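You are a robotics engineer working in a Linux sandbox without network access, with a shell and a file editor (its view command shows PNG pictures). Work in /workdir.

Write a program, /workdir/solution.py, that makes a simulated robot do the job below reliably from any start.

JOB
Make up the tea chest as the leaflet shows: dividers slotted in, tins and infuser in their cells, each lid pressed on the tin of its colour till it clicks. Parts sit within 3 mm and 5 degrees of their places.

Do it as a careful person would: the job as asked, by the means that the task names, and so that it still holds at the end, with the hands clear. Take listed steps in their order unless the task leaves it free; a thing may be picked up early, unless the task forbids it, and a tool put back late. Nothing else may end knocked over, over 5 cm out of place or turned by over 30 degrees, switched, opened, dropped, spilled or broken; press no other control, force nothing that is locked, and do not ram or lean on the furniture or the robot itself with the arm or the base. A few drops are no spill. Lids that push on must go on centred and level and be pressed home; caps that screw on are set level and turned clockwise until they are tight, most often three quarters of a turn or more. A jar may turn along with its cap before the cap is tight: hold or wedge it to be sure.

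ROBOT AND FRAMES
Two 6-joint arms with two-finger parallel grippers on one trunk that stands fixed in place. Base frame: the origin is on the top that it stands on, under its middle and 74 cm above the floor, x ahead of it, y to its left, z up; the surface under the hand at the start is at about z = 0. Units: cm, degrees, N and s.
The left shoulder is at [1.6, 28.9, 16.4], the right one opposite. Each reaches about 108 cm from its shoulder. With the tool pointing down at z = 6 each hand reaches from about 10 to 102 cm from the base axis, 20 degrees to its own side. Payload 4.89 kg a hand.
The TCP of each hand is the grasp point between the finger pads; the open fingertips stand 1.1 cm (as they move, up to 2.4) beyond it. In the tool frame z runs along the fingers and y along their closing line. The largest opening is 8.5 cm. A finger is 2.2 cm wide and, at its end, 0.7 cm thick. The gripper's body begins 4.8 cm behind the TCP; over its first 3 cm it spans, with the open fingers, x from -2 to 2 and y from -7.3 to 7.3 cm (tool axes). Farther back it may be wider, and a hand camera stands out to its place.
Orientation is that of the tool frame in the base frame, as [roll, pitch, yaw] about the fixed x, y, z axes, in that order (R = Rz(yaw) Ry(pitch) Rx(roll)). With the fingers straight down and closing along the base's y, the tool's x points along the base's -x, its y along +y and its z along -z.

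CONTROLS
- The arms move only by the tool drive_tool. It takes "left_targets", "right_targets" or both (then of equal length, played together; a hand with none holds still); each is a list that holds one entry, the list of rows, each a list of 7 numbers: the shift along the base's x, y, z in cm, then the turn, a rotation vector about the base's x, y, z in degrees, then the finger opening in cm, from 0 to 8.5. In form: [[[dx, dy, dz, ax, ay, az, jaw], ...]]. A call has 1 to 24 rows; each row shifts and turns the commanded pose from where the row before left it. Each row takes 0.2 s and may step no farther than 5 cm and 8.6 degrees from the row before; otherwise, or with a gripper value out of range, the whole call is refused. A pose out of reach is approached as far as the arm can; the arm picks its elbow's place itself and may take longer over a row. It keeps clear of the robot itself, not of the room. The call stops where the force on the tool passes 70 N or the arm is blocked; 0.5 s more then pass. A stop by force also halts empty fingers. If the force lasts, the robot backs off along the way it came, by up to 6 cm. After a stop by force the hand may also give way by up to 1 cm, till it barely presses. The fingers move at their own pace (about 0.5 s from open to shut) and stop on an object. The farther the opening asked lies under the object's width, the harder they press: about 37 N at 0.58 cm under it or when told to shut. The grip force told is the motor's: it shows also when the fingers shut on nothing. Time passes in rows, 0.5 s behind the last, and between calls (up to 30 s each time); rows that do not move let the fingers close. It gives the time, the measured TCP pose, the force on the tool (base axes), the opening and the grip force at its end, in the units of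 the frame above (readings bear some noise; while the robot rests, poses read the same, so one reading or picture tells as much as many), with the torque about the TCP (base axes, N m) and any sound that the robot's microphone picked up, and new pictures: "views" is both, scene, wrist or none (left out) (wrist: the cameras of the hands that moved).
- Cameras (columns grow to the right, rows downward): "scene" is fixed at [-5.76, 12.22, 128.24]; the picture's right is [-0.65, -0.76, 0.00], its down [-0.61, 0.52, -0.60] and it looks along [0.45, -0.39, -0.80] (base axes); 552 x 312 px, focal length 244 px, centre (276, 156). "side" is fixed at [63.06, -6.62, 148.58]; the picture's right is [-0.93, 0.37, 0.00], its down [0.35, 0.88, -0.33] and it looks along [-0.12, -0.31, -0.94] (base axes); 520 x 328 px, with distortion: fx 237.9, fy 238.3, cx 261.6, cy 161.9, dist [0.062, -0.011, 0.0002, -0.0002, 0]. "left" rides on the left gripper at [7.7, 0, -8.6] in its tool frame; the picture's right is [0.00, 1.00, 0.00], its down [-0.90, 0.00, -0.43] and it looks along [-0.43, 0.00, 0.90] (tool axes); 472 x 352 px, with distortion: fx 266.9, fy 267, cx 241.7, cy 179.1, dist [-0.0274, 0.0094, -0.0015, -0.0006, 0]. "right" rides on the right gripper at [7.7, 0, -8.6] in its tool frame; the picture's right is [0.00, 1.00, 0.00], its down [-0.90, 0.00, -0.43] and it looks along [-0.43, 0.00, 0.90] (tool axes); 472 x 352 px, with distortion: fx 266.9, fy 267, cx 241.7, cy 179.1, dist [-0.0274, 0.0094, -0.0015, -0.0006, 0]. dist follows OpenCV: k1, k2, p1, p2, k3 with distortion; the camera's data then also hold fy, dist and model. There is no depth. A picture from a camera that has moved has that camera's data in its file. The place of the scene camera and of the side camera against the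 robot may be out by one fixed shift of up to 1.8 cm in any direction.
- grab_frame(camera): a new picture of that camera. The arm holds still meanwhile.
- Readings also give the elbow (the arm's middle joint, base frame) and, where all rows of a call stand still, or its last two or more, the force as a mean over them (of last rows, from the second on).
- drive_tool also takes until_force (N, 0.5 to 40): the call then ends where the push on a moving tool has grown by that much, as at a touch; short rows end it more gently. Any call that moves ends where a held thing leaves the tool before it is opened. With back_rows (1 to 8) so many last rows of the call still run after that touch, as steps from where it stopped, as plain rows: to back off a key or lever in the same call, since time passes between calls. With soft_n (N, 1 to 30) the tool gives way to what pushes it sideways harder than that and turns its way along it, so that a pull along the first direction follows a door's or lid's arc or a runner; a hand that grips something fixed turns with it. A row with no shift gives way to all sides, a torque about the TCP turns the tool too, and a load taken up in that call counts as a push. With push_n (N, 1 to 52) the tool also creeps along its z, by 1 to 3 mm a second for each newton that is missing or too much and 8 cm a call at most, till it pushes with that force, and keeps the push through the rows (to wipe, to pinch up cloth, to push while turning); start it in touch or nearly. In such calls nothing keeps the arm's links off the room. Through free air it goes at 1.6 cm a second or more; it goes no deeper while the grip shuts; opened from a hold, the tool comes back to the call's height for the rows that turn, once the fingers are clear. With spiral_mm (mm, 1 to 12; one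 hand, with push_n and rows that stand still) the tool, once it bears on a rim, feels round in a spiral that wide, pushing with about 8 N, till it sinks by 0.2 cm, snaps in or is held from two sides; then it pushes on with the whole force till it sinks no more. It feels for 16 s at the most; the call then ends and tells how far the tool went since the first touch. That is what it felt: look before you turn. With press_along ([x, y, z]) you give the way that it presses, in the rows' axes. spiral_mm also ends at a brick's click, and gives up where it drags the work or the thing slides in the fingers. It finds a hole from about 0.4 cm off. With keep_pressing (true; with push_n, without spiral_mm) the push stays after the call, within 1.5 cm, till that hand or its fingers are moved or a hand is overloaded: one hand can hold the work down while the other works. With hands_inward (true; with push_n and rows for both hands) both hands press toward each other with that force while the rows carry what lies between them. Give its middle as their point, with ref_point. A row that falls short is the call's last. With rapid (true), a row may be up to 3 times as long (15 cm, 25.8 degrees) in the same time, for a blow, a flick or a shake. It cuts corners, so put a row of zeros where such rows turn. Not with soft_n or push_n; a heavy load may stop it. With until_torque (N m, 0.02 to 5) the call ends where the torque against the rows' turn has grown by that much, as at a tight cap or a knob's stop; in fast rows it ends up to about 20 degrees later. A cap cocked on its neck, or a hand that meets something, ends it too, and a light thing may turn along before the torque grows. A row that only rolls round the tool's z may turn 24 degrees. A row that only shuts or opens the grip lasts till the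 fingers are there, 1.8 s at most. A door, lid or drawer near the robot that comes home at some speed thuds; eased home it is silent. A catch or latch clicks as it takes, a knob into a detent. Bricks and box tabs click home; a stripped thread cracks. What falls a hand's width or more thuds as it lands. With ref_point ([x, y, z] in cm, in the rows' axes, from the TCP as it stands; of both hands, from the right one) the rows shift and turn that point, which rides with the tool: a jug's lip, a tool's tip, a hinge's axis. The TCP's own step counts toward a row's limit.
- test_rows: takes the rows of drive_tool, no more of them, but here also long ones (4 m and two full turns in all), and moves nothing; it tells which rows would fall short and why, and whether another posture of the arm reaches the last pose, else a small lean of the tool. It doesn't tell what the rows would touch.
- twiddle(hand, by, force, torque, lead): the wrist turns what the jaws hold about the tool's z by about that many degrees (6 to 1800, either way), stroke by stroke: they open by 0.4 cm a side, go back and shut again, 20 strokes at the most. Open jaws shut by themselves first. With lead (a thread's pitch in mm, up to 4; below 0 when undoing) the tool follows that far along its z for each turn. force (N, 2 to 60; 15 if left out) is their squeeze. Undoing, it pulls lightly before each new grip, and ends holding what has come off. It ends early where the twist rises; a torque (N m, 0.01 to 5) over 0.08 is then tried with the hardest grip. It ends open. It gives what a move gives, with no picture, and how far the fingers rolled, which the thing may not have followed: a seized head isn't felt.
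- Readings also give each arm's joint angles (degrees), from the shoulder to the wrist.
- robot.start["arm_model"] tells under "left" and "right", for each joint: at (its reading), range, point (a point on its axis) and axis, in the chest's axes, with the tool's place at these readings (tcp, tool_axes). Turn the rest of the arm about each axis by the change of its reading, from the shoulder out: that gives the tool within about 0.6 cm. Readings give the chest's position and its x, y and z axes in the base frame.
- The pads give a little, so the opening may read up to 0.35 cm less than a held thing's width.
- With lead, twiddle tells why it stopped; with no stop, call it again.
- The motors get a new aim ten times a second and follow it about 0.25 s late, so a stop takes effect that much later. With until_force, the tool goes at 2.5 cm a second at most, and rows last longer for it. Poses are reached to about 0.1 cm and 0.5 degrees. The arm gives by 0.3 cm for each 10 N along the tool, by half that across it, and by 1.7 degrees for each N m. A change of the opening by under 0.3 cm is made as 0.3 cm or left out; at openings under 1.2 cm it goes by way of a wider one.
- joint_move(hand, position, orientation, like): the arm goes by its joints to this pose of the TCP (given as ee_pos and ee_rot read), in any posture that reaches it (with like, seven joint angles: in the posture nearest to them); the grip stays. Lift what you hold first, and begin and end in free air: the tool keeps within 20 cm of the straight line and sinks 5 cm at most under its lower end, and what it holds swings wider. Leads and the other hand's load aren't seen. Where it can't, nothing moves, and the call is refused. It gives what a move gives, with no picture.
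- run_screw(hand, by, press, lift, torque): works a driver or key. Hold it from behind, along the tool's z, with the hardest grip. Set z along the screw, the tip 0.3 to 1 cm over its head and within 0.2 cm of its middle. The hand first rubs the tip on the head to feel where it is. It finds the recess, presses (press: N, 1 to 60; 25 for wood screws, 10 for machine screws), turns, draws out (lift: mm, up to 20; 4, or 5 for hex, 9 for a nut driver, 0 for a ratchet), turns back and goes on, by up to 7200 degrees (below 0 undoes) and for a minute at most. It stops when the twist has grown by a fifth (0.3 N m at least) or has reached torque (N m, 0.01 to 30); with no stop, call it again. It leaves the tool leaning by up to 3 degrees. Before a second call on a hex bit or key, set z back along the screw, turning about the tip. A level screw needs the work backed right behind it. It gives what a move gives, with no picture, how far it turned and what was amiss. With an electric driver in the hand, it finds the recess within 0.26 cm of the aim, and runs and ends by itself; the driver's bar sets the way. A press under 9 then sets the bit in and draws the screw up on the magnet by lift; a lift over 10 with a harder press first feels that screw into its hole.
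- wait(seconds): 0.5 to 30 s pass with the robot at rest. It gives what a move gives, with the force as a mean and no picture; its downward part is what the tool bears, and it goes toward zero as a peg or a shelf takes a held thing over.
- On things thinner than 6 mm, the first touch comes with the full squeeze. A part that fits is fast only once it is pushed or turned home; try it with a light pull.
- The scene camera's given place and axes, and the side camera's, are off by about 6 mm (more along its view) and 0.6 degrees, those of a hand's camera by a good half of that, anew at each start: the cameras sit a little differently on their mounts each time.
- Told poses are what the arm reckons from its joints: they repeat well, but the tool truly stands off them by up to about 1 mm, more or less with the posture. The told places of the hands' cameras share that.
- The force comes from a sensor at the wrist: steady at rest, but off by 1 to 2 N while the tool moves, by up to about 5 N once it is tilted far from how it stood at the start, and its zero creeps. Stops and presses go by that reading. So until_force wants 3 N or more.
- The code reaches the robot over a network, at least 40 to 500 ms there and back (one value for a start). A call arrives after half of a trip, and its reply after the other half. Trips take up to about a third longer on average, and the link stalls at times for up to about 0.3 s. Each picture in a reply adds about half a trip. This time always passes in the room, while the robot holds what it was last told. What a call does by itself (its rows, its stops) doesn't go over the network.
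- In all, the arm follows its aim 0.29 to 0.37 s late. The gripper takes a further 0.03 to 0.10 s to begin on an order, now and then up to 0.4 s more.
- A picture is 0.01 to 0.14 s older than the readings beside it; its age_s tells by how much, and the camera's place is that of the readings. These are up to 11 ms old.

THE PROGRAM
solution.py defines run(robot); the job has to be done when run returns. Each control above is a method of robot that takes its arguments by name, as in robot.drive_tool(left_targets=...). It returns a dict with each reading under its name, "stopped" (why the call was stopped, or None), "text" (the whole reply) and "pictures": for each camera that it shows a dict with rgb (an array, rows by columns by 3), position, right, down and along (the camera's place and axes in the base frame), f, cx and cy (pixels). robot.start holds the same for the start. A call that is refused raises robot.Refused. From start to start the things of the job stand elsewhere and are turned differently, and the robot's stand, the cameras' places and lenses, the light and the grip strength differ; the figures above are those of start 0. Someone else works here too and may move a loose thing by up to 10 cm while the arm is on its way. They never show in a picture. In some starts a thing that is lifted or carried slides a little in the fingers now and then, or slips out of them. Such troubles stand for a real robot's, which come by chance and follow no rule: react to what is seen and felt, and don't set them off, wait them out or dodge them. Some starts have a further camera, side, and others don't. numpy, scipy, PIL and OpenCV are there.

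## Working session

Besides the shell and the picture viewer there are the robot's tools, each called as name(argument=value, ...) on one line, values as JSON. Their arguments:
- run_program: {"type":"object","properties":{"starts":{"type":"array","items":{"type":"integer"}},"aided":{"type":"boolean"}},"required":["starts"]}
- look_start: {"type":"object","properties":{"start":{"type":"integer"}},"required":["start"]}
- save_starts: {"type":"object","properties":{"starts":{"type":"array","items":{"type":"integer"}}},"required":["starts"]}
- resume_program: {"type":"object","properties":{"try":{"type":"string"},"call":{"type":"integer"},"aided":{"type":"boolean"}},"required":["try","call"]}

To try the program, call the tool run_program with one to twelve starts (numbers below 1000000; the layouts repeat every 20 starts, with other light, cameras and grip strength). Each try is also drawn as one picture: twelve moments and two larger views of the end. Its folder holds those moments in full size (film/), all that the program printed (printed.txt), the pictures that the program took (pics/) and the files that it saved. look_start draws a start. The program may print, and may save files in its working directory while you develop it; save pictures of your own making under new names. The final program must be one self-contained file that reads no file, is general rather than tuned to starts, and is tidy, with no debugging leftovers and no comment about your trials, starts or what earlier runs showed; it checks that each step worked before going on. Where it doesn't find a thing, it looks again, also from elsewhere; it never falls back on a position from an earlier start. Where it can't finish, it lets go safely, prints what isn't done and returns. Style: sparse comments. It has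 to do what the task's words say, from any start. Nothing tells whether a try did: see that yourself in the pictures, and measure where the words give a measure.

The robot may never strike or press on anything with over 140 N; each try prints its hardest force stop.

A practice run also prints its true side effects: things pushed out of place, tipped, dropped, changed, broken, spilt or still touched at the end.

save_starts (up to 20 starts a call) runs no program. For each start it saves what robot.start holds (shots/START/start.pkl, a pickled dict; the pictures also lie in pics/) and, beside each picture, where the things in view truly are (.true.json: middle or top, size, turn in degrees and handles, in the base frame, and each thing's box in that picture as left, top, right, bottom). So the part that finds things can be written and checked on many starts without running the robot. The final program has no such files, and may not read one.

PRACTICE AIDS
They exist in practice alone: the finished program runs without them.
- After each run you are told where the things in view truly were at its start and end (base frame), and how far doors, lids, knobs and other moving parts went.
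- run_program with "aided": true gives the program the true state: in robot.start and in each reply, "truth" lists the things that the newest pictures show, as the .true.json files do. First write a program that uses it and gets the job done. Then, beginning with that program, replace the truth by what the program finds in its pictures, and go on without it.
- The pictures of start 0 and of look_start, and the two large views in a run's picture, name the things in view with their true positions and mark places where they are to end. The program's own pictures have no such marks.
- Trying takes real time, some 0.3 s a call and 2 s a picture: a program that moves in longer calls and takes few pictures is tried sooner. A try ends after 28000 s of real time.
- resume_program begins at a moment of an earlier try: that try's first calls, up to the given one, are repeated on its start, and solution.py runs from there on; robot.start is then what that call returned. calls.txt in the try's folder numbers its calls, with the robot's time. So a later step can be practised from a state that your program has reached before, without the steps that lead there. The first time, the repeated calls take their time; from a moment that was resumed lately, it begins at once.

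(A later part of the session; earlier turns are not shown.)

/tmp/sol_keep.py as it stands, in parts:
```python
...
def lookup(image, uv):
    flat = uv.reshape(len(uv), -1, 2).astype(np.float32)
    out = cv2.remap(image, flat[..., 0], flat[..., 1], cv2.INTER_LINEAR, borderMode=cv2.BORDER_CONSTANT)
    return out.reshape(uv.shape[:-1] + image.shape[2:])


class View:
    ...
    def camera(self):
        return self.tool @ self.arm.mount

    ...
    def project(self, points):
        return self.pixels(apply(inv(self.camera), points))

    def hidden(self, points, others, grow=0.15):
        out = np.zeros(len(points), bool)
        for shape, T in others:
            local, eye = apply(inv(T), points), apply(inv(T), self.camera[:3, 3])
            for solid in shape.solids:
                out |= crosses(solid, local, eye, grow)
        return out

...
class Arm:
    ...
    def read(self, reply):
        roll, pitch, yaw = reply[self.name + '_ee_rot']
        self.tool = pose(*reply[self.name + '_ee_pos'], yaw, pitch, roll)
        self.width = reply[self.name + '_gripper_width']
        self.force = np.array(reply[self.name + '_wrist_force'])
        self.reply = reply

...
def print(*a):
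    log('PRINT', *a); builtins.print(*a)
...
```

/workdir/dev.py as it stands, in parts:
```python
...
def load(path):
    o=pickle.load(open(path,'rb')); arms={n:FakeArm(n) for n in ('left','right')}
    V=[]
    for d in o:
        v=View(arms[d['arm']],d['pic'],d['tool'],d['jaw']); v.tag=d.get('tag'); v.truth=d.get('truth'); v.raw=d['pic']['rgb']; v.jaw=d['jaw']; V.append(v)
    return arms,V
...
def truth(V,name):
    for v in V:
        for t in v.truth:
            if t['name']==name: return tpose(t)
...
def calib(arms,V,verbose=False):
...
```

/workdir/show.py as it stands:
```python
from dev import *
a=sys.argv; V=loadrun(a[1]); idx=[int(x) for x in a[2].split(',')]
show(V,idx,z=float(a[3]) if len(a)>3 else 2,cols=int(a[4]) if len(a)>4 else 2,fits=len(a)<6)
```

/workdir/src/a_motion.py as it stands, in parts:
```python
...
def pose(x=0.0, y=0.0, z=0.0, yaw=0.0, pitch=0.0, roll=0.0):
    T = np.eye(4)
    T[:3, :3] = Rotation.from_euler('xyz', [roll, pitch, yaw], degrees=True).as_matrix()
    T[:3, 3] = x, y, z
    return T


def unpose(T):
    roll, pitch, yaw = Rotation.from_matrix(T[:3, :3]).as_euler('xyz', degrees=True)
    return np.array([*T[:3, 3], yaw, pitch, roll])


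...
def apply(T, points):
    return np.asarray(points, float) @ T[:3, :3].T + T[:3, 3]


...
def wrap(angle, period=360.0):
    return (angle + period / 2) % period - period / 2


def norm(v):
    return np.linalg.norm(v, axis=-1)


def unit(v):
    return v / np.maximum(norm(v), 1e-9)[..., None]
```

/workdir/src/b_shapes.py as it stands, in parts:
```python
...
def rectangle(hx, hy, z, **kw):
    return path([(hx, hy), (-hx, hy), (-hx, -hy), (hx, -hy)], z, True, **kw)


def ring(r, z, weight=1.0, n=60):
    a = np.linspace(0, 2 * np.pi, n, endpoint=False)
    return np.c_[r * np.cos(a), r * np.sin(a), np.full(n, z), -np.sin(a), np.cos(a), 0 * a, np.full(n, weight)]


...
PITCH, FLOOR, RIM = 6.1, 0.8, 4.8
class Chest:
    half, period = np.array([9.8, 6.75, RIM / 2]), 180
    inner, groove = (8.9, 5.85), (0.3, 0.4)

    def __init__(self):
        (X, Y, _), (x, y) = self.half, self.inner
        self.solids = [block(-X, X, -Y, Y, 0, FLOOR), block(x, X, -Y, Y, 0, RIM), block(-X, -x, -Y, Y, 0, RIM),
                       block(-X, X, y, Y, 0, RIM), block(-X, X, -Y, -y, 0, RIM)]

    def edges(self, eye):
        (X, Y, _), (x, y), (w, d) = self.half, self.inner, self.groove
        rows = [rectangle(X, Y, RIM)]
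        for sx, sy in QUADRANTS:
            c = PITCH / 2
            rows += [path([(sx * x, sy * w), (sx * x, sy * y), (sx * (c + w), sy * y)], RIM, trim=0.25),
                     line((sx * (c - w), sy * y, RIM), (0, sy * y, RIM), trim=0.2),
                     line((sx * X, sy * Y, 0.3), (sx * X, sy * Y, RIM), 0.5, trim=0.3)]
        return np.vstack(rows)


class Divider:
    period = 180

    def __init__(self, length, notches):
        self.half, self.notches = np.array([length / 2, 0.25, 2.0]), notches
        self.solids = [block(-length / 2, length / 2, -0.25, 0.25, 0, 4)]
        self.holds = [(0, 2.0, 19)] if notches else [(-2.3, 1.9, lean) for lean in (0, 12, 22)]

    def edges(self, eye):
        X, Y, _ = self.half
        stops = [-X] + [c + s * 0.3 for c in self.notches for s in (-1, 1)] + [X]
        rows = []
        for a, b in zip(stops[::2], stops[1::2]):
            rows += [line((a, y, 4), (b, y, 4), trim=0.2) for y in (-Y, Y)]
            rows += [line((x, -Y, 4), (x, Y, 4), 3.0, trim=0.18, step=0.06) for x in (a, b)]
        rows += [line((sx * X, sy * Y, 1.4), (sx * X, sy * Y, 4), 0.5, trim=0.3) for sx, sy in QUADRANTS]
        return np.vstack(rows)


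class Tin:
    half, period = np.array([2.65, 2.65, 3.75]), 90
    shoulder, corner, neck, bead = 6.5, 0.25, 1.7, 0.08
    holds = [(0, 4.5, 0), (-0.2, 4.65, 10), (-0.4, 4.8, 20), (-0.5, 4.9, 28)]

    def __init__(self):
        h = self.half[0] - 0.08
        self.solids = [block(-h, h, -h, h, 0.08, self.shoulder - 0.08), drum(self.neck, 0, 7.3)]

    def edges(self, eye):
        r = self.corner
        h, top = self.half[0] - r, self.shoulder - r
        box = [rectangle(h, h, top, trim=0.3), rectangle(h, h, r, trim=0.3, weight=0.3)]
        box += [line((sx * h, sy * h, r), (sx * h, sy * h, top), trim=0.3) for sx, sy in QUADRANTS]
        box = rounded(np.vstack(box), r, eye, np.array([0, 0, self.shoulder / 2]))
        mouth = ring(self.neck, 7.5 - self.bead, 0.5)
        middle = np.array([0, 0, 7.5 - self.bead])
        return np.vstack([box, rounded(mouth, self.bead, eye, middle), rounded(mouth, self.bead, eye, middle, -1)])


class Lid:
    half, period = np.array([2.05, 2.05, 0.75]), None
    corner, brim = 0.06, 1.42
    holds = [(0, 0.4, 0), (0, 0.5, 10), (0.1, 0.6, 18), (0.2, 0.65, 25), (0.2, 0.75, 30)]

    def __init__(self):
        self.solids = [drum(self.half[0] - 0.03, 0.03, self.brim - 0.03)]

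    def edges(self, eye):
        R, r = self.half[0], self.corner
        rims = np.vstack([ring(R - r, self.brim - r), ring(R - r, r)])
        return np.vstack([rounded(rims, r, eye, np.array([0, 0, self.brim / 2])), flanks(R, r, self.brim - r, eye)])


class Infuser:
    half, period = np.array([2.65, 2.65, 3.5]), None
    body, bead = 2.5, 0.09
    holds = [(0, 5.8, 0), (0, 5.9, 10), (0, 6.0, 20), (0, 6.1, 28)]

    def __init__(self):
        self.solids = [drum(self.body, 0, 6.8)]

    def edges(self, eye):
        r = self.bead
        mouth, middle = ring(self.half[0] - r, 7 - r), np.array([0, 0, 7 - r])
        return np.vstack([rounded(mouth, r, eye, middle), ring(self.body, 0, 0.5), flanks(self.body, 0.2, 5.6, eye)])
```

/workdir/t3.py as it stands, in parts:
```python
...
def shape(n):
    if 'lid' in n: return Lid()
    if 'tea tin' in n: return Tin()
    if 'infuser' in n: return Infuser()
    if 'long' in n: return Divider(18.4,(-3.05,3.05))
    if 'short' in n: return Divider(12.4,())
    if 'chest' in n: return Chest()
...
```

```bash
cd /workdir; head -30 runs/010_start0/printed.txt | cut -c1-900; grep -n -i "click\|sound" runs/010_start0/printed.txt | cut -c1-300
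cat > solution.py <<'E'
def run(robot):
    import numpy as np
    def go(dz,n,**k):
        d=robot.drive_tool(right_targets=[[[0,0,dz,0,0,0,3.3]]*n],**k)
        print(dz,n,d['right_ee_pos'],d['right_wrist_force'],[l for l in d['text'].split('\n') if not l.startswith(('left','right','chest','clock'))],[k for k in d if not k.startswith(('left','right','chest'))][:9])
    for i in range(9): go(-.2,1)
    go(.3,5)
E
```

```text
clock: 521.1
left_ee_pos: [35.99, 50.0, 25.97]
left_ee_rot: [-179.9, 0.1, -180.0]
left_wrist_force: [-1.3, -0.5, -0.3]
left_mean force: [-1.21, -0.64, -0.19]
left_moment: [0.06, -0.17, -0.02]
left_gripper_width: 8.52
left_grasp_force: 0.1
left_joint angles: [-40.6, -29.8, 0.0, 124.4, 94.5, 89.9, -40.6]
left_elbow: [-9.61, 27.68, 53.28]
right_ee_pos: [30.51, -4.67, 9.75]
right_ee_rot: [180.0, -9.7, -134.2]
right_wrist_force: [-1.4, 1.3, 29.0]
right_mean force: [-1.25, 1.11, 22.11]
right_moment: [-0.1, 0.07, 0.03]
right_gripper_width: 4.08
right_grasp_force: 35.7
right_joint angles: [39.8, 7.3, 0.0, 119.1, 116.7, 91.0, -5.9]
right_elbow: [9.71, -38.0, 58.62]
right joints allow a turn about the tool's z of: [180.0, -170.0]
chest position: [-0.01, -0.0, 16.4]
chest axes: [[1.0, 0.0, 0.0003], [0.0, 1.0, 0.0], [-0.0003, 0.0, 1.0]]
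['stopped', 'text', 'clock', 'left_ee_pos', 'left_ee_rot', 'left_wrist_force', 'left_mean force', 'left_moment', 'left_gripper_width', 'left_grasp_force', 'left_joint angles', 'left_elbow', 'right_ee_pos', 'right_ee_rot', 'right_wrist_force', 'right_mean force', 'right_moment', 'right_gripper_width', 'right_grasp_force', 'right_joint angles', 'right_elbow', "right joints allow a turn about the tool's z of", 'chest position', 'chest axes', 'truth', 'pictures']
clock: 524.0
left_ee_pos: [35.98, 50.0, 25.97]
left_ee_rot: [-179.9, 0.1, -180.0]
left_wrist_force: [-1.2, -0.4, -0.3]
left_mean force: [-1.23, -0.64, -0.16]
left_moment: [0.03, -0.16, -0.03]
left_gripper_width: 8.52
```

resume_program(try="009_start0", call=220)

```text
start 0: the program ran to its end; ended at 530 s after 10 calls; force stops 0; side effects: tin red is still touched; tin lid red is still touched; picture: runs/011_start0/film.png
truly, at the start (base frame, cm): wooden tea chest middle [36.3, -8.1, 2.4], turned 0.0 degrees; long divider middle [43.6, -39.7, 2.8], turned -106.0 degrees; short divider middle [33.1, -36.6, 2.8], turned -106.0 degrees; short divider middle [38.3, -38.1, 2.8], turned -106.0 degrees; red tea tin middle [23.9, 10.6, 5.8], turned -85.0 degrees; blue tea tin middle [32.0, 21.3, 5.8], turned -85.0 degrees; green tea tin middle [41.8, 12.1, 5.8], turned -85.0 degrees; yellow tea tin middle [32.8, 11.3, 5.8], turned -85.0 degrees; purple tea tin middle [23.0, 20.6, 5.8], turned -85.0 degrees; tea infuser middle [41.0, 22.1, 5.5], turned -85.0 degrees; red tin lid middle [26.0, -42.3, 2.8], turned -106.0 degrees; blue tin lid middle [23.4, -29.7, 2.8], turned -106.0 degrees; green tin lid middle [30.2, -27.9, 2.8], turned -106.0 degrees; yellow tin lid middle [21.3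, -37.0, 2.8], turned -106.0 degrees; purple tin lid middle [28.1, -35.1, 2.8], turned -106.0 degrees; tea chest leaflet middle [64.6, -1.5, 13.3], turned -92.0 degrees
truly, at the end (base frame, cm): wooden tea chest middle [36.3, -8.1, 2.4], turned 0.0 degrees; long divider middle [36.3, -8.1, 2.8], turned 0.0 degrees; short divider middle [39.4, -8.1, 2.8], turned 90.0 degrees; short divider middle [33.3, -8.0, 2.8], turned 90.0 degrees; red tea tin middle [30.1, -5.1, 5.1], turned -179.0 degrees; blue tea tin middle [36.3, -5.1, 4.6], turned -90.0 degrees; green tea tin middle [42.4, -5.0, 4.6], turned -90.0 degrees; yellow tea tin middle [26.5, 12.2, 5.8], turned -91.0 degrees; purple tea tin middle [23.0, 20.6, 5.8], turned -85.0 degrees; tea infuser middle [41.0, 22.1, 5.5], turned -85.0 degrees; red tin lid middle [30.1, -5.1, 8.7], turned -45.0 degrees; blue tin lid middle [23.4, -29.7, 2.8], turned -106.0 degrees; green tin lid middle [30.2, -27.9, 2.8], turned -106.0 degrees; yellow tin lid middle [21.3, -37.0, 2.8], turned -106.0 degrees; purple tin lid middle [28.1, -35.1, 2.8], turned -106.0 degrees; tea tin board middle [32.4, 16.3, 1.0], turned -85.0 degrees
-0.2 1 [30.57, -4.61, 10.54] [-0.1, 0.1, 3.4] [] ['stopped', 'text', 'clock', 'pictures']
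-0.2 1 [30.59, -4.62, 10.2] [-1.0, 0.4, 0.7] [] ['stopped', 'text', 'clock', 'pictures']
-0.2 1 [30.6, -4.62, 10.05] [-0.6, -0.1, 0.7] [] ['stopped', 'text', 'clock', 'pictures']
-0.2 1 [30.61, -4.6, 9.97] [-0.6, -0.3, 4.8] [] ['stopped', 'text', 'clock', 'pictures']
-0.2 1 [30.59, -4.64, 9.89] [-0.3, 0.3, 6.8] [] ['stopped', 'text', 'clock', 'pictures']
-0.2 1 [30.63, -4.6, 9.86] [-1.3, -0.3, 11.1] [] ['stopped', 'text', 'clock', 'pictures']
-0.2 1 [30.66, -4.59, 9.85] [-1.5, -0.2, 16.4] [] ['stopped', 'text', 'clock', 'pictures']
-0.2 1 [30.62, -4.61, 9.74] [-4.2, -2.2, 20.3] ['heard: snap'] ['stopped', 'text', 'clock', 'heard', 'pictures']
-0.2 1 [30.62, -4.62, 9.74] [-4.5, -2.7, 25.3] [] ['stopped', 'text', 'clock', 'pictures']
0.3 5 [30.53, -4.69, 10.26] [0.1, 0.6, -0.9] [] ['stopped', 'text', 'clock', 'pictures']
```

```bash
cd /workdir; cat > solution.py <<'E'
def run(robot):
    import numpy as np
    def go(dz,n,**k):
        d=robot.drive_tool(right_targets=[[[0,0,dz,0,0,0,3.3]]*n],**k)
        print(dz,n,d['right_ee_pos'],d['right_wrist_force'],d.get('heard'),[(t['centre'],t['foot_top_z']) for t in d.get('truth',[]) if 'red' in t['name']])
    go(0,10,push_n=30,views='wrist')
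    go(0,2)
    go(.3,2)
    go(.3,2)
    go(.3,3,views='wrist')
E
```

```text
(no output)
```

resume_program(try="009_start0", call=220, aided=true)

```text
start 0: the program ran to its end; ended at 527 s after 5 calls; force stops 0; side effects: tin lid red is still touched; picture: runs/012_start0/film.png
truly, at the start (base frame, cm): wooden tea chest middle [36.3, -8.1, 2.4], turned 0.0 degrees; long divider middle [43.6, -39.7, 2.8], turned -106.0 degrees; short divider middle [33.1, -36.6, 2.8], turned -106.0 degrees; short divider middle [38.3, -38.1, 2.8], turned -106.0 degrees; red tea tin middle [23.9, 10.6, 5.8], turned -85.0 degrees; blue tea tin middle [32.0, 21.3, 5.8], turned -85.0 degrees; green tea tin middle [41.8, 12.1, 5.8], turned -85.0 degrees; yellow tea tin middle [32.8, 11.3, 5.8], turned -85.0 degrees; purple tea tin middle [23.0, 20.6, 5.8], turned -85.0 degrees; tea infuser middle [41.0, 22.1, 5.5], turned -85.0 degrees; red tin lid middle [26.0, -42.3, 2.8], turned -106.0 degrees; blue tin lid middle [23.4, -29.7, 2.8], turned -106.0 degrees; green tin lid middle [30.2, -27.9, 2.8], turned -106.0 degrees; yellow tin lid middle [21.3, -37.0, 2.8], turned -106.0 degrees; purple tin lid middle [28.1, -35.1, 2.8], turned -106.0 degrees; tea chest leaflet middle [64.6, -1.5, 13.3], turned -92.0 degrees
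truly, at the end (base frame, cm): wooden tea chest middle [36.3, -8.1, 2.4], turned 0.0 degrees; long divider middle [36.3, -8.1, 2.8], turned 0.0 degrees; short divider middle [39.4, -8.1, 2.8], turned 90.0 degrees; short divider middle [33.3, -8.0, 2.8], turned 90.0 degrees; red tea tin middle [30.1, -5.2, 4.6], turned -179.0 degrees; blue tea tin middle [36.3, -5.1, 4.6], turned -90.0 degrees; green tea tin middle [42.4, -5.0, 4.6], turned -90.0 degrees; yellow tea tin middle [26.5, 12.2, 5.8], turned -91.0 degrees; purple tea tin middle [23.0, 20.6, 5.8], turned -85.0 degrees; tea infuser middle [41.0, 22.1, 5.5], turned -85.0 degrees; red tin lid middle [29.9, -5.4, 9.6], turned -45.0 degrees; blue tin lid middle [23.4, -29.7, 2.8], turned -106.0 degrees; green tin lid middle [30.2, -27.9, 2.8], turned -106.0 degrees; yellow tin lid middle [21.3, -37.0, 2.8], turned -106.0 degrees; purple tin lid middle [28.1, -35.1, 2.8], turned -106.0 degrees; tea tin board middle [32.4, 16.3, 1.0], turned -85.0 degrees
0 10 [30.51, -4.67, 9.75] [-1.4, 1.3, 29.0] None [([30.3, -4.9, 4.5], [0.8, 8.3]), ([30.1, -5.1, 8.6], [7.4, 9.8])]
0 2 [30.51, -4.67, 9.75] [-1.1, 1.3, 28.8] None [([30.3, -4.9, 4.5], [0.8, 8.3]), ([30.1, -5.1, 8.6], [7.4, 9.8])]
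0.3 2 [30.51, -4.68, 9.76] [2.2, 4.4, 12.2] None [([30.3, -4.9, 4.5], [0.8, 8.3]), ([30.1, -5.1, 8.6], [7.4, 9.8])]
0.3 2 [30.32, -4.92, 9.81] [-0.2, 0.0, 1.1] None [([30.1, -5.2, 4.6], [0.8, 8.3]), ([29.9, -5.3, 8.6], [7.4, 9.9])]
0.3 3 [30.33, -4.92, 10.78] [0.3, 0.6, 0.0] None [([30.1, -5.2, 4.6], [0.8, 8.3]), ([29.9, -5.4, 9.6], [8.4, 10.8])]
```

```bash
cd /workdir; cat > src/d_detect.py <<'E'


GRID = 0.125
HUES = dict(red=2, yellow=46, green=125, blue=218, purple=292)


def likeness(rgb, colour):
    """How well pixels suit a colour, from 0 to 1."""
    hue, saturation, _ = np.moveaxis(cv2.cvtColor(np.maximum(rgb, 1).astype(np.float32), cv2.COLOR_RGB2HSV), -1, 0)
    if colour == 'grey':
        return np.clip((0.55 - saturation) / 0.2, 0, 1)
    width, least = {'yellow': (11, 0.45), 'red': (14, 0.2)}.get(colour, (50, 0.1))
    return np.exp(-(wrap(hue - HUES[colour]) / width) ** 4) * np.clip((saturation - least) / 0.15, 0, 1)


def plan_view(views, z, low, high, colour):
    """Lay the pictures onto the level z: edge directions (as doubled angles) and likeness to the colour."""
    x, y = np.meshgrid(*(np.arange(a, b, GRID) for a, b in zip(low, high)))
    points = np.stack([x, y, np.full(x.shape, z)], -1)
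    edges, tint, count = np.zeros(x.shape, complex), np.zeros(x.shape), np.zeros(x.shape)
    for view in views:
        uv = view.project(points)
        image, valid = lookup(view.rgb, uv), lookup(view.room, uv) > 3
        light = cv2.GaussianBlur(image.mean(-1), (0, 0), 3) + 40
        slope = cv2.Sobel(image, -1, 1, 0) + 1j * cv2.Sobel(image, -1, 0, 1)
        g = (slope ** 2).sum(-1) / light ** 2
        edges += valid * g / (np.abs(g) + 0.15)
        tint += valid * (likeness(image, colour) if colour else 1)
        count += valid
    return edges / np.maximum(count, 1), tint / np.maximum(count, 1)


def stamp(points, values, size):
    image = np.zeros(size, complex)
    np.add.at(image, tuple(np.round(-points[:, 1::-1] / GRID).astype(int).T), values)
    return fft.fft2(image)


def candidates(views, shape, colour, level, low, high, count=4):
    """Likely poses of a shape that stands on this level, within a rectangle."""
    margin = norm(shape.half[:2]) + 1
    low, high = np.array(low) - margin, np.array(high) + margin
    edges, tint = plan_view(views, level + shape.face, low, high, colour)
    size = tuple(fft.next_fast_len(n) for n in edges.shape)
    edges_ft, tint_ft = fft.fft2(edges, size), fft.fft2(tint, size)
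    rows = shape.edges(np.array([0, 0, 1e3]))
    rows = rows[np.abs(rows[:, 2] - shape.face) < 0.15]
    best, angle = np.zeros(size), np.zeros(size)
    for yaw in np.arange(0, shape.period, 16 / margin) if shape.period else [0.0]:
        turn = pose(yaw=yaw)
        t = apply(turn, rows[:, 3:6])
        match = -(t[:, 0] - 1j * t[:, 1]) ** 2 * rows[:, 6] / rows[:, 6].sum()
        score = fft.ifft2(edges_ft * stamp(apply(turn, rows[:, :3]), match, size)).real
        if colour:
            paint = apply(turn, shape.paint)
            score *= fft.ifft2(tint_ft * stamp(paint, 1 / len(paint), size)).real
        best, angle = np.maximum(best, score), np.where(score > best, yaw, angle)
    m, out = int(margin / GRID), []
    best, angle = (a[m:edges.shape[0] - m, m:edges.shape[1] - m] for a in (best, angle))
    while len(out) < count and best.max() > 0.1:
        i, j = np.unravel_index(best.argmax(), best.shape)
        out.append(pose(*low + (np.array([j, i]) + m) * GRID, level, angle[i, j]))
        cv2.circle(best, (int(j), int(i)), int(2 / GRID), 0, -1)
    return out


def tinted(views, shape, T, colour):
    """The share of a thing's top that shows the colour."""
    values = []
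    for view in views:
        uv = view.project(apply(T, shape.paint))
        values += [likeness(lookup(view.rgb, uv)[None], colour)[0][lookup(view.room, uv) > 2]]
    values = np.concatenate(values)
    return values.mean() if len(values) else 0.0


def plate_sides(views, shape, T, others):
    """How much brighter the middle of the chest's wall is than its ends, on the -y and on the +y side."""
    x, z = (a.ravel() for a in np.meshgrid(np.arange(-7.5, 7.6, 0.5), (1.9, 2.4, 2.9)))
    out = []
    for side in (-1, 1):
        P, ratios = apply(T, np.c_[x, np.full(len(x), side * (shape.half[1] + 0.05)), z]), []
        for view in views:
            uv = view.project(P)
            clear = (lookup(view.room, uv) > 2) & ~view.hidden(P, others)
            light = lookup(view.rgb, uv)[:, :2].sum(1)
            middle, ends = light[clear & (np.abs(x) < 2.6)], light[clear & (np.abs(x) > 4.6)]
            facing = side * T[:3, 1] @ unit(view.camera[:3, 3] - P.mean(0))
            if facing > 0.17 and min(len(middle), len(ends)) > 8:
                ratios.append(np.median(middle) / np.median(ends))
        out.append(float(np.median(ratios)) if ratios else None)
    return out
E
python - <<'E'
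s=open('/workdir/src/a_motion.py').read()
s=s.replace("import numpy as np\n","import numpy as np\nfrom scipy import fft\n")
open('/workdir/src/a_motion.py','w').write(s)
s=open('/workdir/src/b_shapes.py').read()
s=s.replace("    inner, groove = (8.9, 5.85), (0.3, 0.4)\n","    inner, groove = (8.9, 5.85), (0.3, 0.4)\n    face, levels = RIM, (0,)\n")
s=s.replace("class Divider:\n    period = 180\n","class Divider:\n    period, face, levels = 180, 4, (0.8, 0, 2)\n")
s=s.replace("    holds = [(0, 4.5, 0)","    face, levels, paint = 6.3, (2, 0), rectangle(2.2, 2.2, 6.5)[:, :3]\n    holds = [(0, 4.5, 0)")
s=s.replace("    holds = [(0, 0.4, 0)","    face, levels, paint = 1.36, (2, 0), ring(1.5, 1.5)[:, :3]\n    holds = [(0, 0.4, 0)")
s=s.replace("    holds = [(0, 5.8, 0)","    face, levels, paint = 6.9, (2, 0), ring(1.8, 6.9)[:, :3]\n    holds = [(0, 5.8, 0)")
open('/workdir/src/b_shapes.py','w').write(s)
E
cat > t6.py <<'E'
from dev import *
import time
for p in sorted(glob.glob('runs/006*/views.pkl')):
    arms,V=load(p); print(p)
    Ct=truth(V,'wooden tea chest')
    for vs in (V[:3],V[3:6]):
        t=time.time(); cs=candidates(vs,Chest(),None,0,(15,-35),(55,35))
        for c in cs[:3]:
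            T,s,k=fit(vs,Chest(),c,reaches=(5,3,2)); print('  chest',unpose(T)[[0,1,3]].round(1),unpose(Ct)[[0,1,3]],'%.2f %d'%(s,k),'%.1fs'%(time.time()-t))
    C=calib(arms,V)
    print('plate',plate_sides(V,Chest(),C['left'],()),plate_sides(V[:11]+V[15:20],Chest(),C['left'],()))
    for name,sh,col in [('long divider',Divider(18.4,(-3.05,3.05)),None),('short divider',Divider(12.4,()),None),('tea infuser',Infuser(),'grey')]+[(c+' tea tin',Tin(),c) for c in HUES]+[(c+' tin lid',Lid(),c) for c in HUES]:
        t=time.time(); res=[]; Tt=truth(V,name)
        for lv in sh.levels:
            for c in candidates(V[:6],sh,col,lv,(10,-55),(55,45)):
                T,s,k=fit(V[:6],sh,c,reaches=(3,2,2)) if 0 else (None,)*3
                vs=V[:3] if c[1,3]>Ct[1,3] else V[3:6]
                T,s,k=fit(vs,sh,c,reaches=(3,2,2)); res.append((round(float(s),2),int(k),lv,round(float(norm(T[:2,3]-Tt[:2,3])),1),round(float(tinted(vs,sh,T,col)),2) if col else 1))
        print('  ',name,sorted(res,reverse=True)[:5],'%.1fs'%(time.time()-t))
E
python t6.py
```

```text
runs/006_start0/views.pkl
  chest [36.3 -8.3  0.5] [36.3 -8.1  0. ] 0.84 1091 1.8s
  chest [  38.4   -8.2 -179.5] [36.3 -8.1  0. ] 0.58 1031 1.8s
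  chest [34.2 -8.3  0.5] [36.3 -8.1  0. ] 0.54 1101 1.8s
  chest [36.3 -8.1  0. ] [36.3 -8.1  0. ] 0.75 1115 1.7s
  chest [38.3 -8.1 -0.1] [36.3 -8.1  0. ] 0.52 1031 1.7s
  chest [  34.3   -8.1 -180. ] [36.3 -8.1  0. ] 0.48 1147 1.7s
plate [2.1685028076171875, 0.9722409844398499] [2.3321146965026855, 0.9684592485427856]
   long divider [(0.97, 362, 0.8, 0.0, 1), (0.75, 364, 0, 0.6, 1), (0.68, 307, 0.8, 5.8, 1), (0.62, 362, 2, 0.8, 1), (0.61, 373, 0.8, 6.5, 1)] 5.9s
   short divider [(0.97, 322, 0.8, 0.1, 1), (0.96, 271, 0.8, 5.4, 1), (0.94, 232, 0.8, 11.3, 1), (0.9, 213, 0.8, 11.3, 1), (0.83, 324, 0, 0.4, 1)] 3.2s
   tea infuser [(0.7, 196, 2, 0.1, 0.95), (0.56, 147, 2, 10.2, 0.6), (0.48, 280, 0, 18.3, 0.78), (0.48, 271, 2, 17.8, 0.82), (0.48, 214, 0, 0.3, 0.83)] 0.7s
   red tea tin [(0.66, 490, 2, 0.0, 0.93), (0.51, 486, 0, 1.1, 0.62), (0.49, 488, 0, 1.1, 0.63), (0.44, 481, 2, 3.7, 0.29), (0.37, 499, 2, 4.9, 0.25)] 1.8s
   yellow tea tin [(0.84, 462, 2, 0.1, 0.97), (0.47, 459, 0, 0.9, 0.72), (0.45, 459, 0, 1.1, 0.71), (0.43, 463, 2, 2.1, 0.45), (0.43, 456, 2, 1.6, 0.53)] 2.0s
   green tea tin [(0.79, 248, 2, 0.1, 0.94), (0.58, 240, 0, 0.7, 0.86), (0.45, 384, 2, 3.6, 0.26), (0.41, 383, 0, 3.4, 0.26), (0.31, 199, 2, 2.1, 0.36)] 2.1s
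   blue tea tin [(0.79, 424, 2, 0.1, 0.99), (0.58, 447, 0, 0.7, 0.74), (0.47, 460, 0, 3.4, 0.34), (0.44, 465, 2, 4.8, 0.22), (0.43, 473, 2, 1.9, 0.42)] 1.7s
   purple tea tin [(0.66, 466, 2, 0.1, 0.82), (0.54, 494, 0, 0.8, 0.65), (0.43, 506, 0, 1.1, 0.42), (0.42, 444, 2, 3.8, 0.27), (0.36, 486, 2, 3.7, 0.34)] 1.6s
   red tin lid [(0.77, 210, 2, 0.1, 0.94), (0.54, 253, 0, 0.4, 0.88), (0.47, 284, 0, 52.6, 0.57), (0.46, 285, 2, 51.7, 0.56), (0.42, 290, 2, 61.5, 0.25)] 0.9s
   yellow tin lid [(0.82, 293, 2, 0.1, 0.86), (0.44, 293, 0, 1.0, 0.79), (0.42, 283, 2, 51.0, 0.6), (0.4, 281, 2, 49.5, 0.67), (0.38, 282, 2, 48.8, 0.69)] 1.1s
   green tin lid [(0.82, 281, 2, 0.0, 0.95), (0.48, 281, 0, 1.1, 0.69), (0.37, 124, 2, 42.2, 0.34)] 1.1s
   blue tin lid [(0.84, 288, 2, 0.1, 0.89), (0.53, 289, 0, 0.6, 0.78), (0.52, 285, 2, 50.4, 0.34), (0.38, 287, 2, 52.5, 0.67)] 0.7s
   purple tin lid [(0.78, 287, 2, 0.1, 0.93), (0.5, 287, 0, 0.7, 0.82)] 0.6s
runs/006_start13/views.pkl
  chest [31.5 -4.1 24.8] [31.9 -3.7 25. ] 0.75 1215 1.4s
  chest [33.5 -3.1 24.9] [31.9 -3.7 25. ] 0.51 1207 1.4s
  chest [ 41.5 -25.7  87.2] [31.9 -3.7 25. ] 0.40 538 1.5s
  chest [31.6 -3.6 25.3] [31.9 -3.7 25. ] 0.70 1103 1.3s
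  chest [33.2 -2.9 25.4] [31.9 -3.7 25. ] 0.49 1074 1.3s
  chest [33.2 -4.8 25.4] [31.9 -3.7 25. ] 0.43 1128 1.3s
plate [1.4450910091400146, 0.993922770023346] [1.8136942386627197, 1.0425746440887451]
   long divider [(0.92, 365, 0.8, 0.1, 1), (0.83, 356, 0, 0.3, 1), (0.77, 354, 2, 0.5, 1), (0.7, 372, 0.8, 6.0, 1), (0.65, 370, 0, 6.5, 1)] 5.3s
   short divider [(0.92, 360, 0.8, 0.1, 1), (0.92, 262, 0.8, 5.5, 1), (0.88, 210, 0.8, 11.4, 1), (0.87, 269, 0.8, 11.4, 1), (0.86, 207, 0, 11.7, 1)] 3.2s
   tea infuser [(0.59, 127, 2, 0.1, 1.0), (0.5, 146, 0, 0.6, 0.89), (0.44, 178, 2, 17.9, 0.79), (0.43, 252, 2, 9.2, 0.69), (0.43, 172, 2, 9.0, 0.78)] 0.6s
   red tea tin [(0.63, 459, 2, 0.1, 0.91), (0.5, 477, 0, 1.1, 0.7), (0.4, 469, 2, 3.7, 0.34), (0.35, 521, 0, 1.5, 0.43)] 1.7s
   yellow tea tin [(0.79, 479, 2, 0.0, 0.97), (0.45, 480, 0, 1.5, 0.68), (0.41, 471, 0, 0.5, 0.83), (0.37, 473, 2, 3.8, 0.42), (0.37, 444, 2, 2.1, 0.43)] 2.0s
   green tea tin [(0.69, 426, 2, 0.0, 0.96), (0.48, 452, 0, 0.7, 0.74), (0.37, 393, 2, 1.8, 0.47), (0.34, 390, 0, 2.2, 0.46), (0.32, 365, 2, 3.9, 0.38)] 2.0s
   blue tea tin [(0.73, 324, 2, 0.1, 0.95), (0.49, 338, 0, 0.1, 0.86), (0.34, 384, 2, 4.9, 0.27), (0.33, 342, 2, 2.6, 0.43), (0.32, 328, 0, 2.0, 0.49)] 1.5s
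   purple tea tin [(0.67, 320, 2, 0.1, 0.93), (0.5, 328, 0, 0.5, 0.76), (0.37, 320, 2, 3.7, 0.32), (0.36, 330, 0, 1.7, 0.55), (0.33, 326, 0, 3.6, 0.31)] 1.5s
   red tin lid [(0.78, 287, 2, 0.1, 0.99), (0.51, 287, 0, 0.6, 0.92), (0.47, 292, 2, 57.0, 0.37), (0.39, 293, 0, 57.6, 0.46)] 0.8s
   yellow tin lid [(0.8, 289, 2, 0.0, 0.92), (0.55, 198, 2, 44.9, 0.4), (0.45, 286, 0, 0.6, 0.91), (0.42, 284, 2, 49.3, 0.56), (0.41, 286, 2, 52.6, 0.45)] 1.1s
   green tin lid [(0.83, 276, 2, 0.0, 0.99), (0.47, 276, 0, 0.1, 0.92)] 1.0s
   blue tin lid [(0.8, 284, 2, 0.1, 0.89), (0.56, 256, 0, 53.2, 0.49), (0.46, 284, 0, 0.4, 0.81), (0.44, 220, 2, 53.2, 0.37), (0.36, 219, 2, 51.8, 0.59)] 0.7s
   purple tin lid [(0.77, 285, 2, 0.1, 0.98), (0.57, 173, 2, 33.6, 0.38), (0.52, 189, 0, 60.3, 0.31), (0.5, 282, 0, 0.4, 0.89), (0.42, 190, 2, 60.9, 0.52)] 0.7s
runs/006_start5/views.pkl
  chest [ 32.5  -6.9 110.3] [ 32.2  -7.  110. ] 0.51 1133 1.3s
  chest [ 34.5  -6.1 107.4] [ 32.2  -7.  110. ] 0.30 1130 1.3s
  chest [ 32.6  -4.4 109.9] [ 32.2  -7.  110. ] 0.32 1176 1.3s
  chest [ 32.2  -7.2 110.2] [ 32.2  -7.  110. ] 0.76 1202 1.3s
  chest [ 34.   -6.5 109.9] [ 32.2  -7.  110. ] 0.42 1180 1.3s
  chest [ 33.7  -8.6 110.1] [ 32.2  -7.  110. ] 0.42 1205 1.4s
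plate [1.5079950094223022, 0.9604790806770325] [1.5079950094223022, 0.9604790806770325]
   long divider [(0.91, 385, 0.8, 0.0, 1), (0.79, 387, 0, 0.5, 1), (0.64, 383, 2, 0.9, 1), (0.63, 376, 0, 6.2, 1), (0.63, 327, 0.8, 5.8, 1)] 5.4s
   short divider [(0.92, 325, 0.8, 0.1, 1), (0.9, 300, 0.8, 5.4, 1), (0.88, 261, 0.8, 11.3, 1), (0.85, 328, 0, 0.4, 1), (0.85, 301, 0, 5.6, 1)] 3.2s
   tea infuser [(0.56, 168, 2, 0.1, 1.0), (0.47, 160, 0, 0.7, 0.99), (0.45, 213, 2, 17.8, 0.91), (0.42, 231, 0, 18.2, 0.88), (0.41, 238, 2, 10.2, 0.66)] 0.6s
   red tea tin [(0.65, 480, 2, 0.1, 0.94), (0.52, 478, 0, 0.6, 0.69), (0.37, 485, 0, 5.7, 0.21), (0.36, 475, 2, 4.8, 0.23), (0.34, 477, 0, 2.1, 0.42)] 1.8s
   yellow tea tin [(0.78, 474, 2, 0.0, 0.97), (0.46, 473, 0, 0.7, 0.85), (0.33, 479, 2, 3.7, 0.43), (0.33, 475, 0, 0.7, 0.82), (0.3, 465, 2, 2.0, 0.56)] 2.1s
   green tea tin [(0.63, 374, 2, 0.1, 0.92), (0.41, 373, 0, 1.7, 0.57), (0.4, 418, 0, 1.0, 0.64), (0.37, 439, 2, 3.6, 0.4)] 2.0s
   blue tea tin [(0.71, 331, 2, 0.0, 0.96), (0.46, 345, 0, 0.1, 0.78), (0.38, 347, 2, 3.7, 0.3), (0.32, 331, 0, 1.8, 0.53), (0.28, 395, 2, 4.3, 0.3)] 1.6s
   purple tea tin [(0.68, 365, 2, 0.1, 0.82), (0.51, 386, 0, 1.1, 0.65), (0.39, 458, 2, 4.6, 0.32), (0.38, 416, 0, 1.2, 0.42), (0.37, 408, 2, 2.3, 0.34)] 1.5s
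   red tin lid [(0.71, 209, 2, 0.1, 0.95), (0.48, 250, 0, 0.5, 0.92), (0.38, 290, 0, 67.2, 0.27), (0.35, 283, 2, 56.3, 0.32)] 0.8s
   yellow tin lid [(0.79, 294, 2, 0.1, 0.86), (0.47, 294, 0, 1.7, 0.69), (0.37, 285, 2, 59.4, 0.49), (0.35, 284, 2, 55.9, 0.58), (0.34, 283, 0, 56.5, 0.71)] 1.1s
   green tin lid [(0.73, 284, 2, 0.1, 0.95), (0.46, 282, 0, 0.4, 0.85)] 1.1s
   blue tin lid [(0.8, 289, 2, 0.0, 0.92), (0.48, 262, 0, 58.8, 0.34), (0.47, 288, 0, 0.7, 0.86), (0.47, 188, 0, 63.2, 0.12)] 0.7s
   purple tin lid [(0.71, 287, 2, 0.1, 0.95), (0.48, 286, 0, 0.8, 0.85)] 0.6s
runs/006_start9/views.pkl
  chest [ 38.1   1.  110.3] [ 38.3   1.  110. ] 0.73 1098 1.4s
  chest [ 38.3 -25.6  88. ] [ 38.3   1.  110. ] 0.45 655 1.4s
  chest [ 39.8   1.6 110.5] [ 38.3   1.  110. ] 0.41 1012 1.4s
  chest [ 38.2   0.6 110.2] [ 38.3   1.  110. ] 0.58 963 1.3s
  chest [31.6 22.  12.1] [ 38.3   1.  110. ] 0.59 433 1.3s
  chest [ 39.1  -1.6 110.7] [ 38.3   1.  110. ] 0.46 1022 1.4s
plate [None, 0.9902154207229614] [None, 0.9912306070327759]
   long divider [(0.95, 374, 0.8, 0.0, 1), (0.86, 372, 0, 0.2, 1), (0.78, 360, 2, 1.0, 1), (0.66, 417, 0.8, 6.0, 1), (0.66, 344, 0, 3.5, 1)] 5.7s
   short divider [(0.95, 360, 0.8, 0.1, 1), (0.95, 342, 0.8, 5.5, 1), (0.93, 344, 0, 5.6, 1), (0.92, 242, 0.8, 11.4, 1), (0.91, 283, 0.8, 11.4, 1)] 3.4s
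   tea infuser [(0.68, 188, 2, 0.0, 1.0), (0.57, 197, 0, 0.6, 0.98), (0.49, 186, 2, 17.8, 0.83), (0.47, 126, 2, 10.0, 0.92), (0.46, 144, 0, 10.1, 0.96)] 0.7s
   red tea tin [(0.72, 418, 2, 0.1, 0.98), (0.57, 440, 0, 0.9, 0.74), (0.45, 485, 0, 1.3, 0.53), (0.45, 461, 2, 1.8, 0.5), (0.39, 479, 0, 3.5, 0.37)] 1.8s
   yellow tea tin [(0.79, 372, 2, 0.1, 1.0), (0.59, 389, 0, 0.9, 0.81), (0.45, 405, 2, 1.8, 0.65), (0.43, 365, 2, 3.9, 0.38), (0.41, 432, 0, 1.3, 0.72)] 2.0s
   green tea tin [(0.73, 213, 2, 0.1, 1.0), (0.57, 218, 0, 0.8, 0.8), (0.47, 285, 2, 3.7, 0.33), (0.42, 301, 0, 3.4, 0.29), (0.42, 216, 2, 1.9, 0.34)] 1.9s
   blue tea tin [(0.79, 320, 2, 0.1, 0.94), (0.59, 318, 0, 0.5, 0.9), (0.44, 323, 0, 3.8, 0.33), (0.44, 316, 2, 1.9, 0.56), (0.43, 310, 2, 3.8, 0.3)] 1.5s
   purple tea tin [(0.73, 339, 2, 0.1, 0.94), (0.57, 337, 0, 0.6, 0.88), (0.43, 348, 0, 2.2, 0.51), (0.42, 309, 2, 3.6, 0.31), (0.4, 323, 0, 3.6, 0.37)] 1.5s
   red tin lid [(0.78, 288, 2, 0.1, 1.0), (0.52, 288, 0, 0.7, 0.92), (0.48, 288, 2, 56.8, 0.54), (0.44, 287, 0, 57.8, 0.56)] 0.8s
   yellow tin lid [(0.79, 290, 2, 0.1, 0.92), (0.53, 287, 0, 56.7, 0.53), (0.46, 291, 0, 0.8, 0.86), (0.46, 288, 2, 56.9, 0.61), (0.41, 246, 2, 61.1, 0.54)] 1.0s
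   green tin lid [(0.82, 282, 2, 0.1, 0.92), (0.46, 282, 0, 0.8, 0.72), (0.46, 165, 2, 50.3, 0.47), (0.45, 195, 2, 48.4, 0.47), (0.43, 197, 0, 49.9, 0.47)] 1.0s
   blue tin lid [(0.79, 288, 2, 0.1, 0.91), (0.63, 191, 0, 60.6, 0.43), (0.54, 287, 0, 0.6, 0.79), (0.46, 191, 2, 59.9, 0.64), (0.42, 191, 2, 59.5, 0.74)] 0.6s
   purple tin lid [(0.79, 282, 2, 0.0, 0.94), (0.57, 195, 2, 61.3, 0.35), (0.54, 189, 0, 61.0, 0.66), (0.51, 280, 0, 1.1, 0.75), (0.5, 193, 2, 62.5, 0.68)] 0.6s
```

```bash
cd /workdir; python show.py 009_start0 28,29,38,40,41,42 1.35 3
```

```text
(no output)
```

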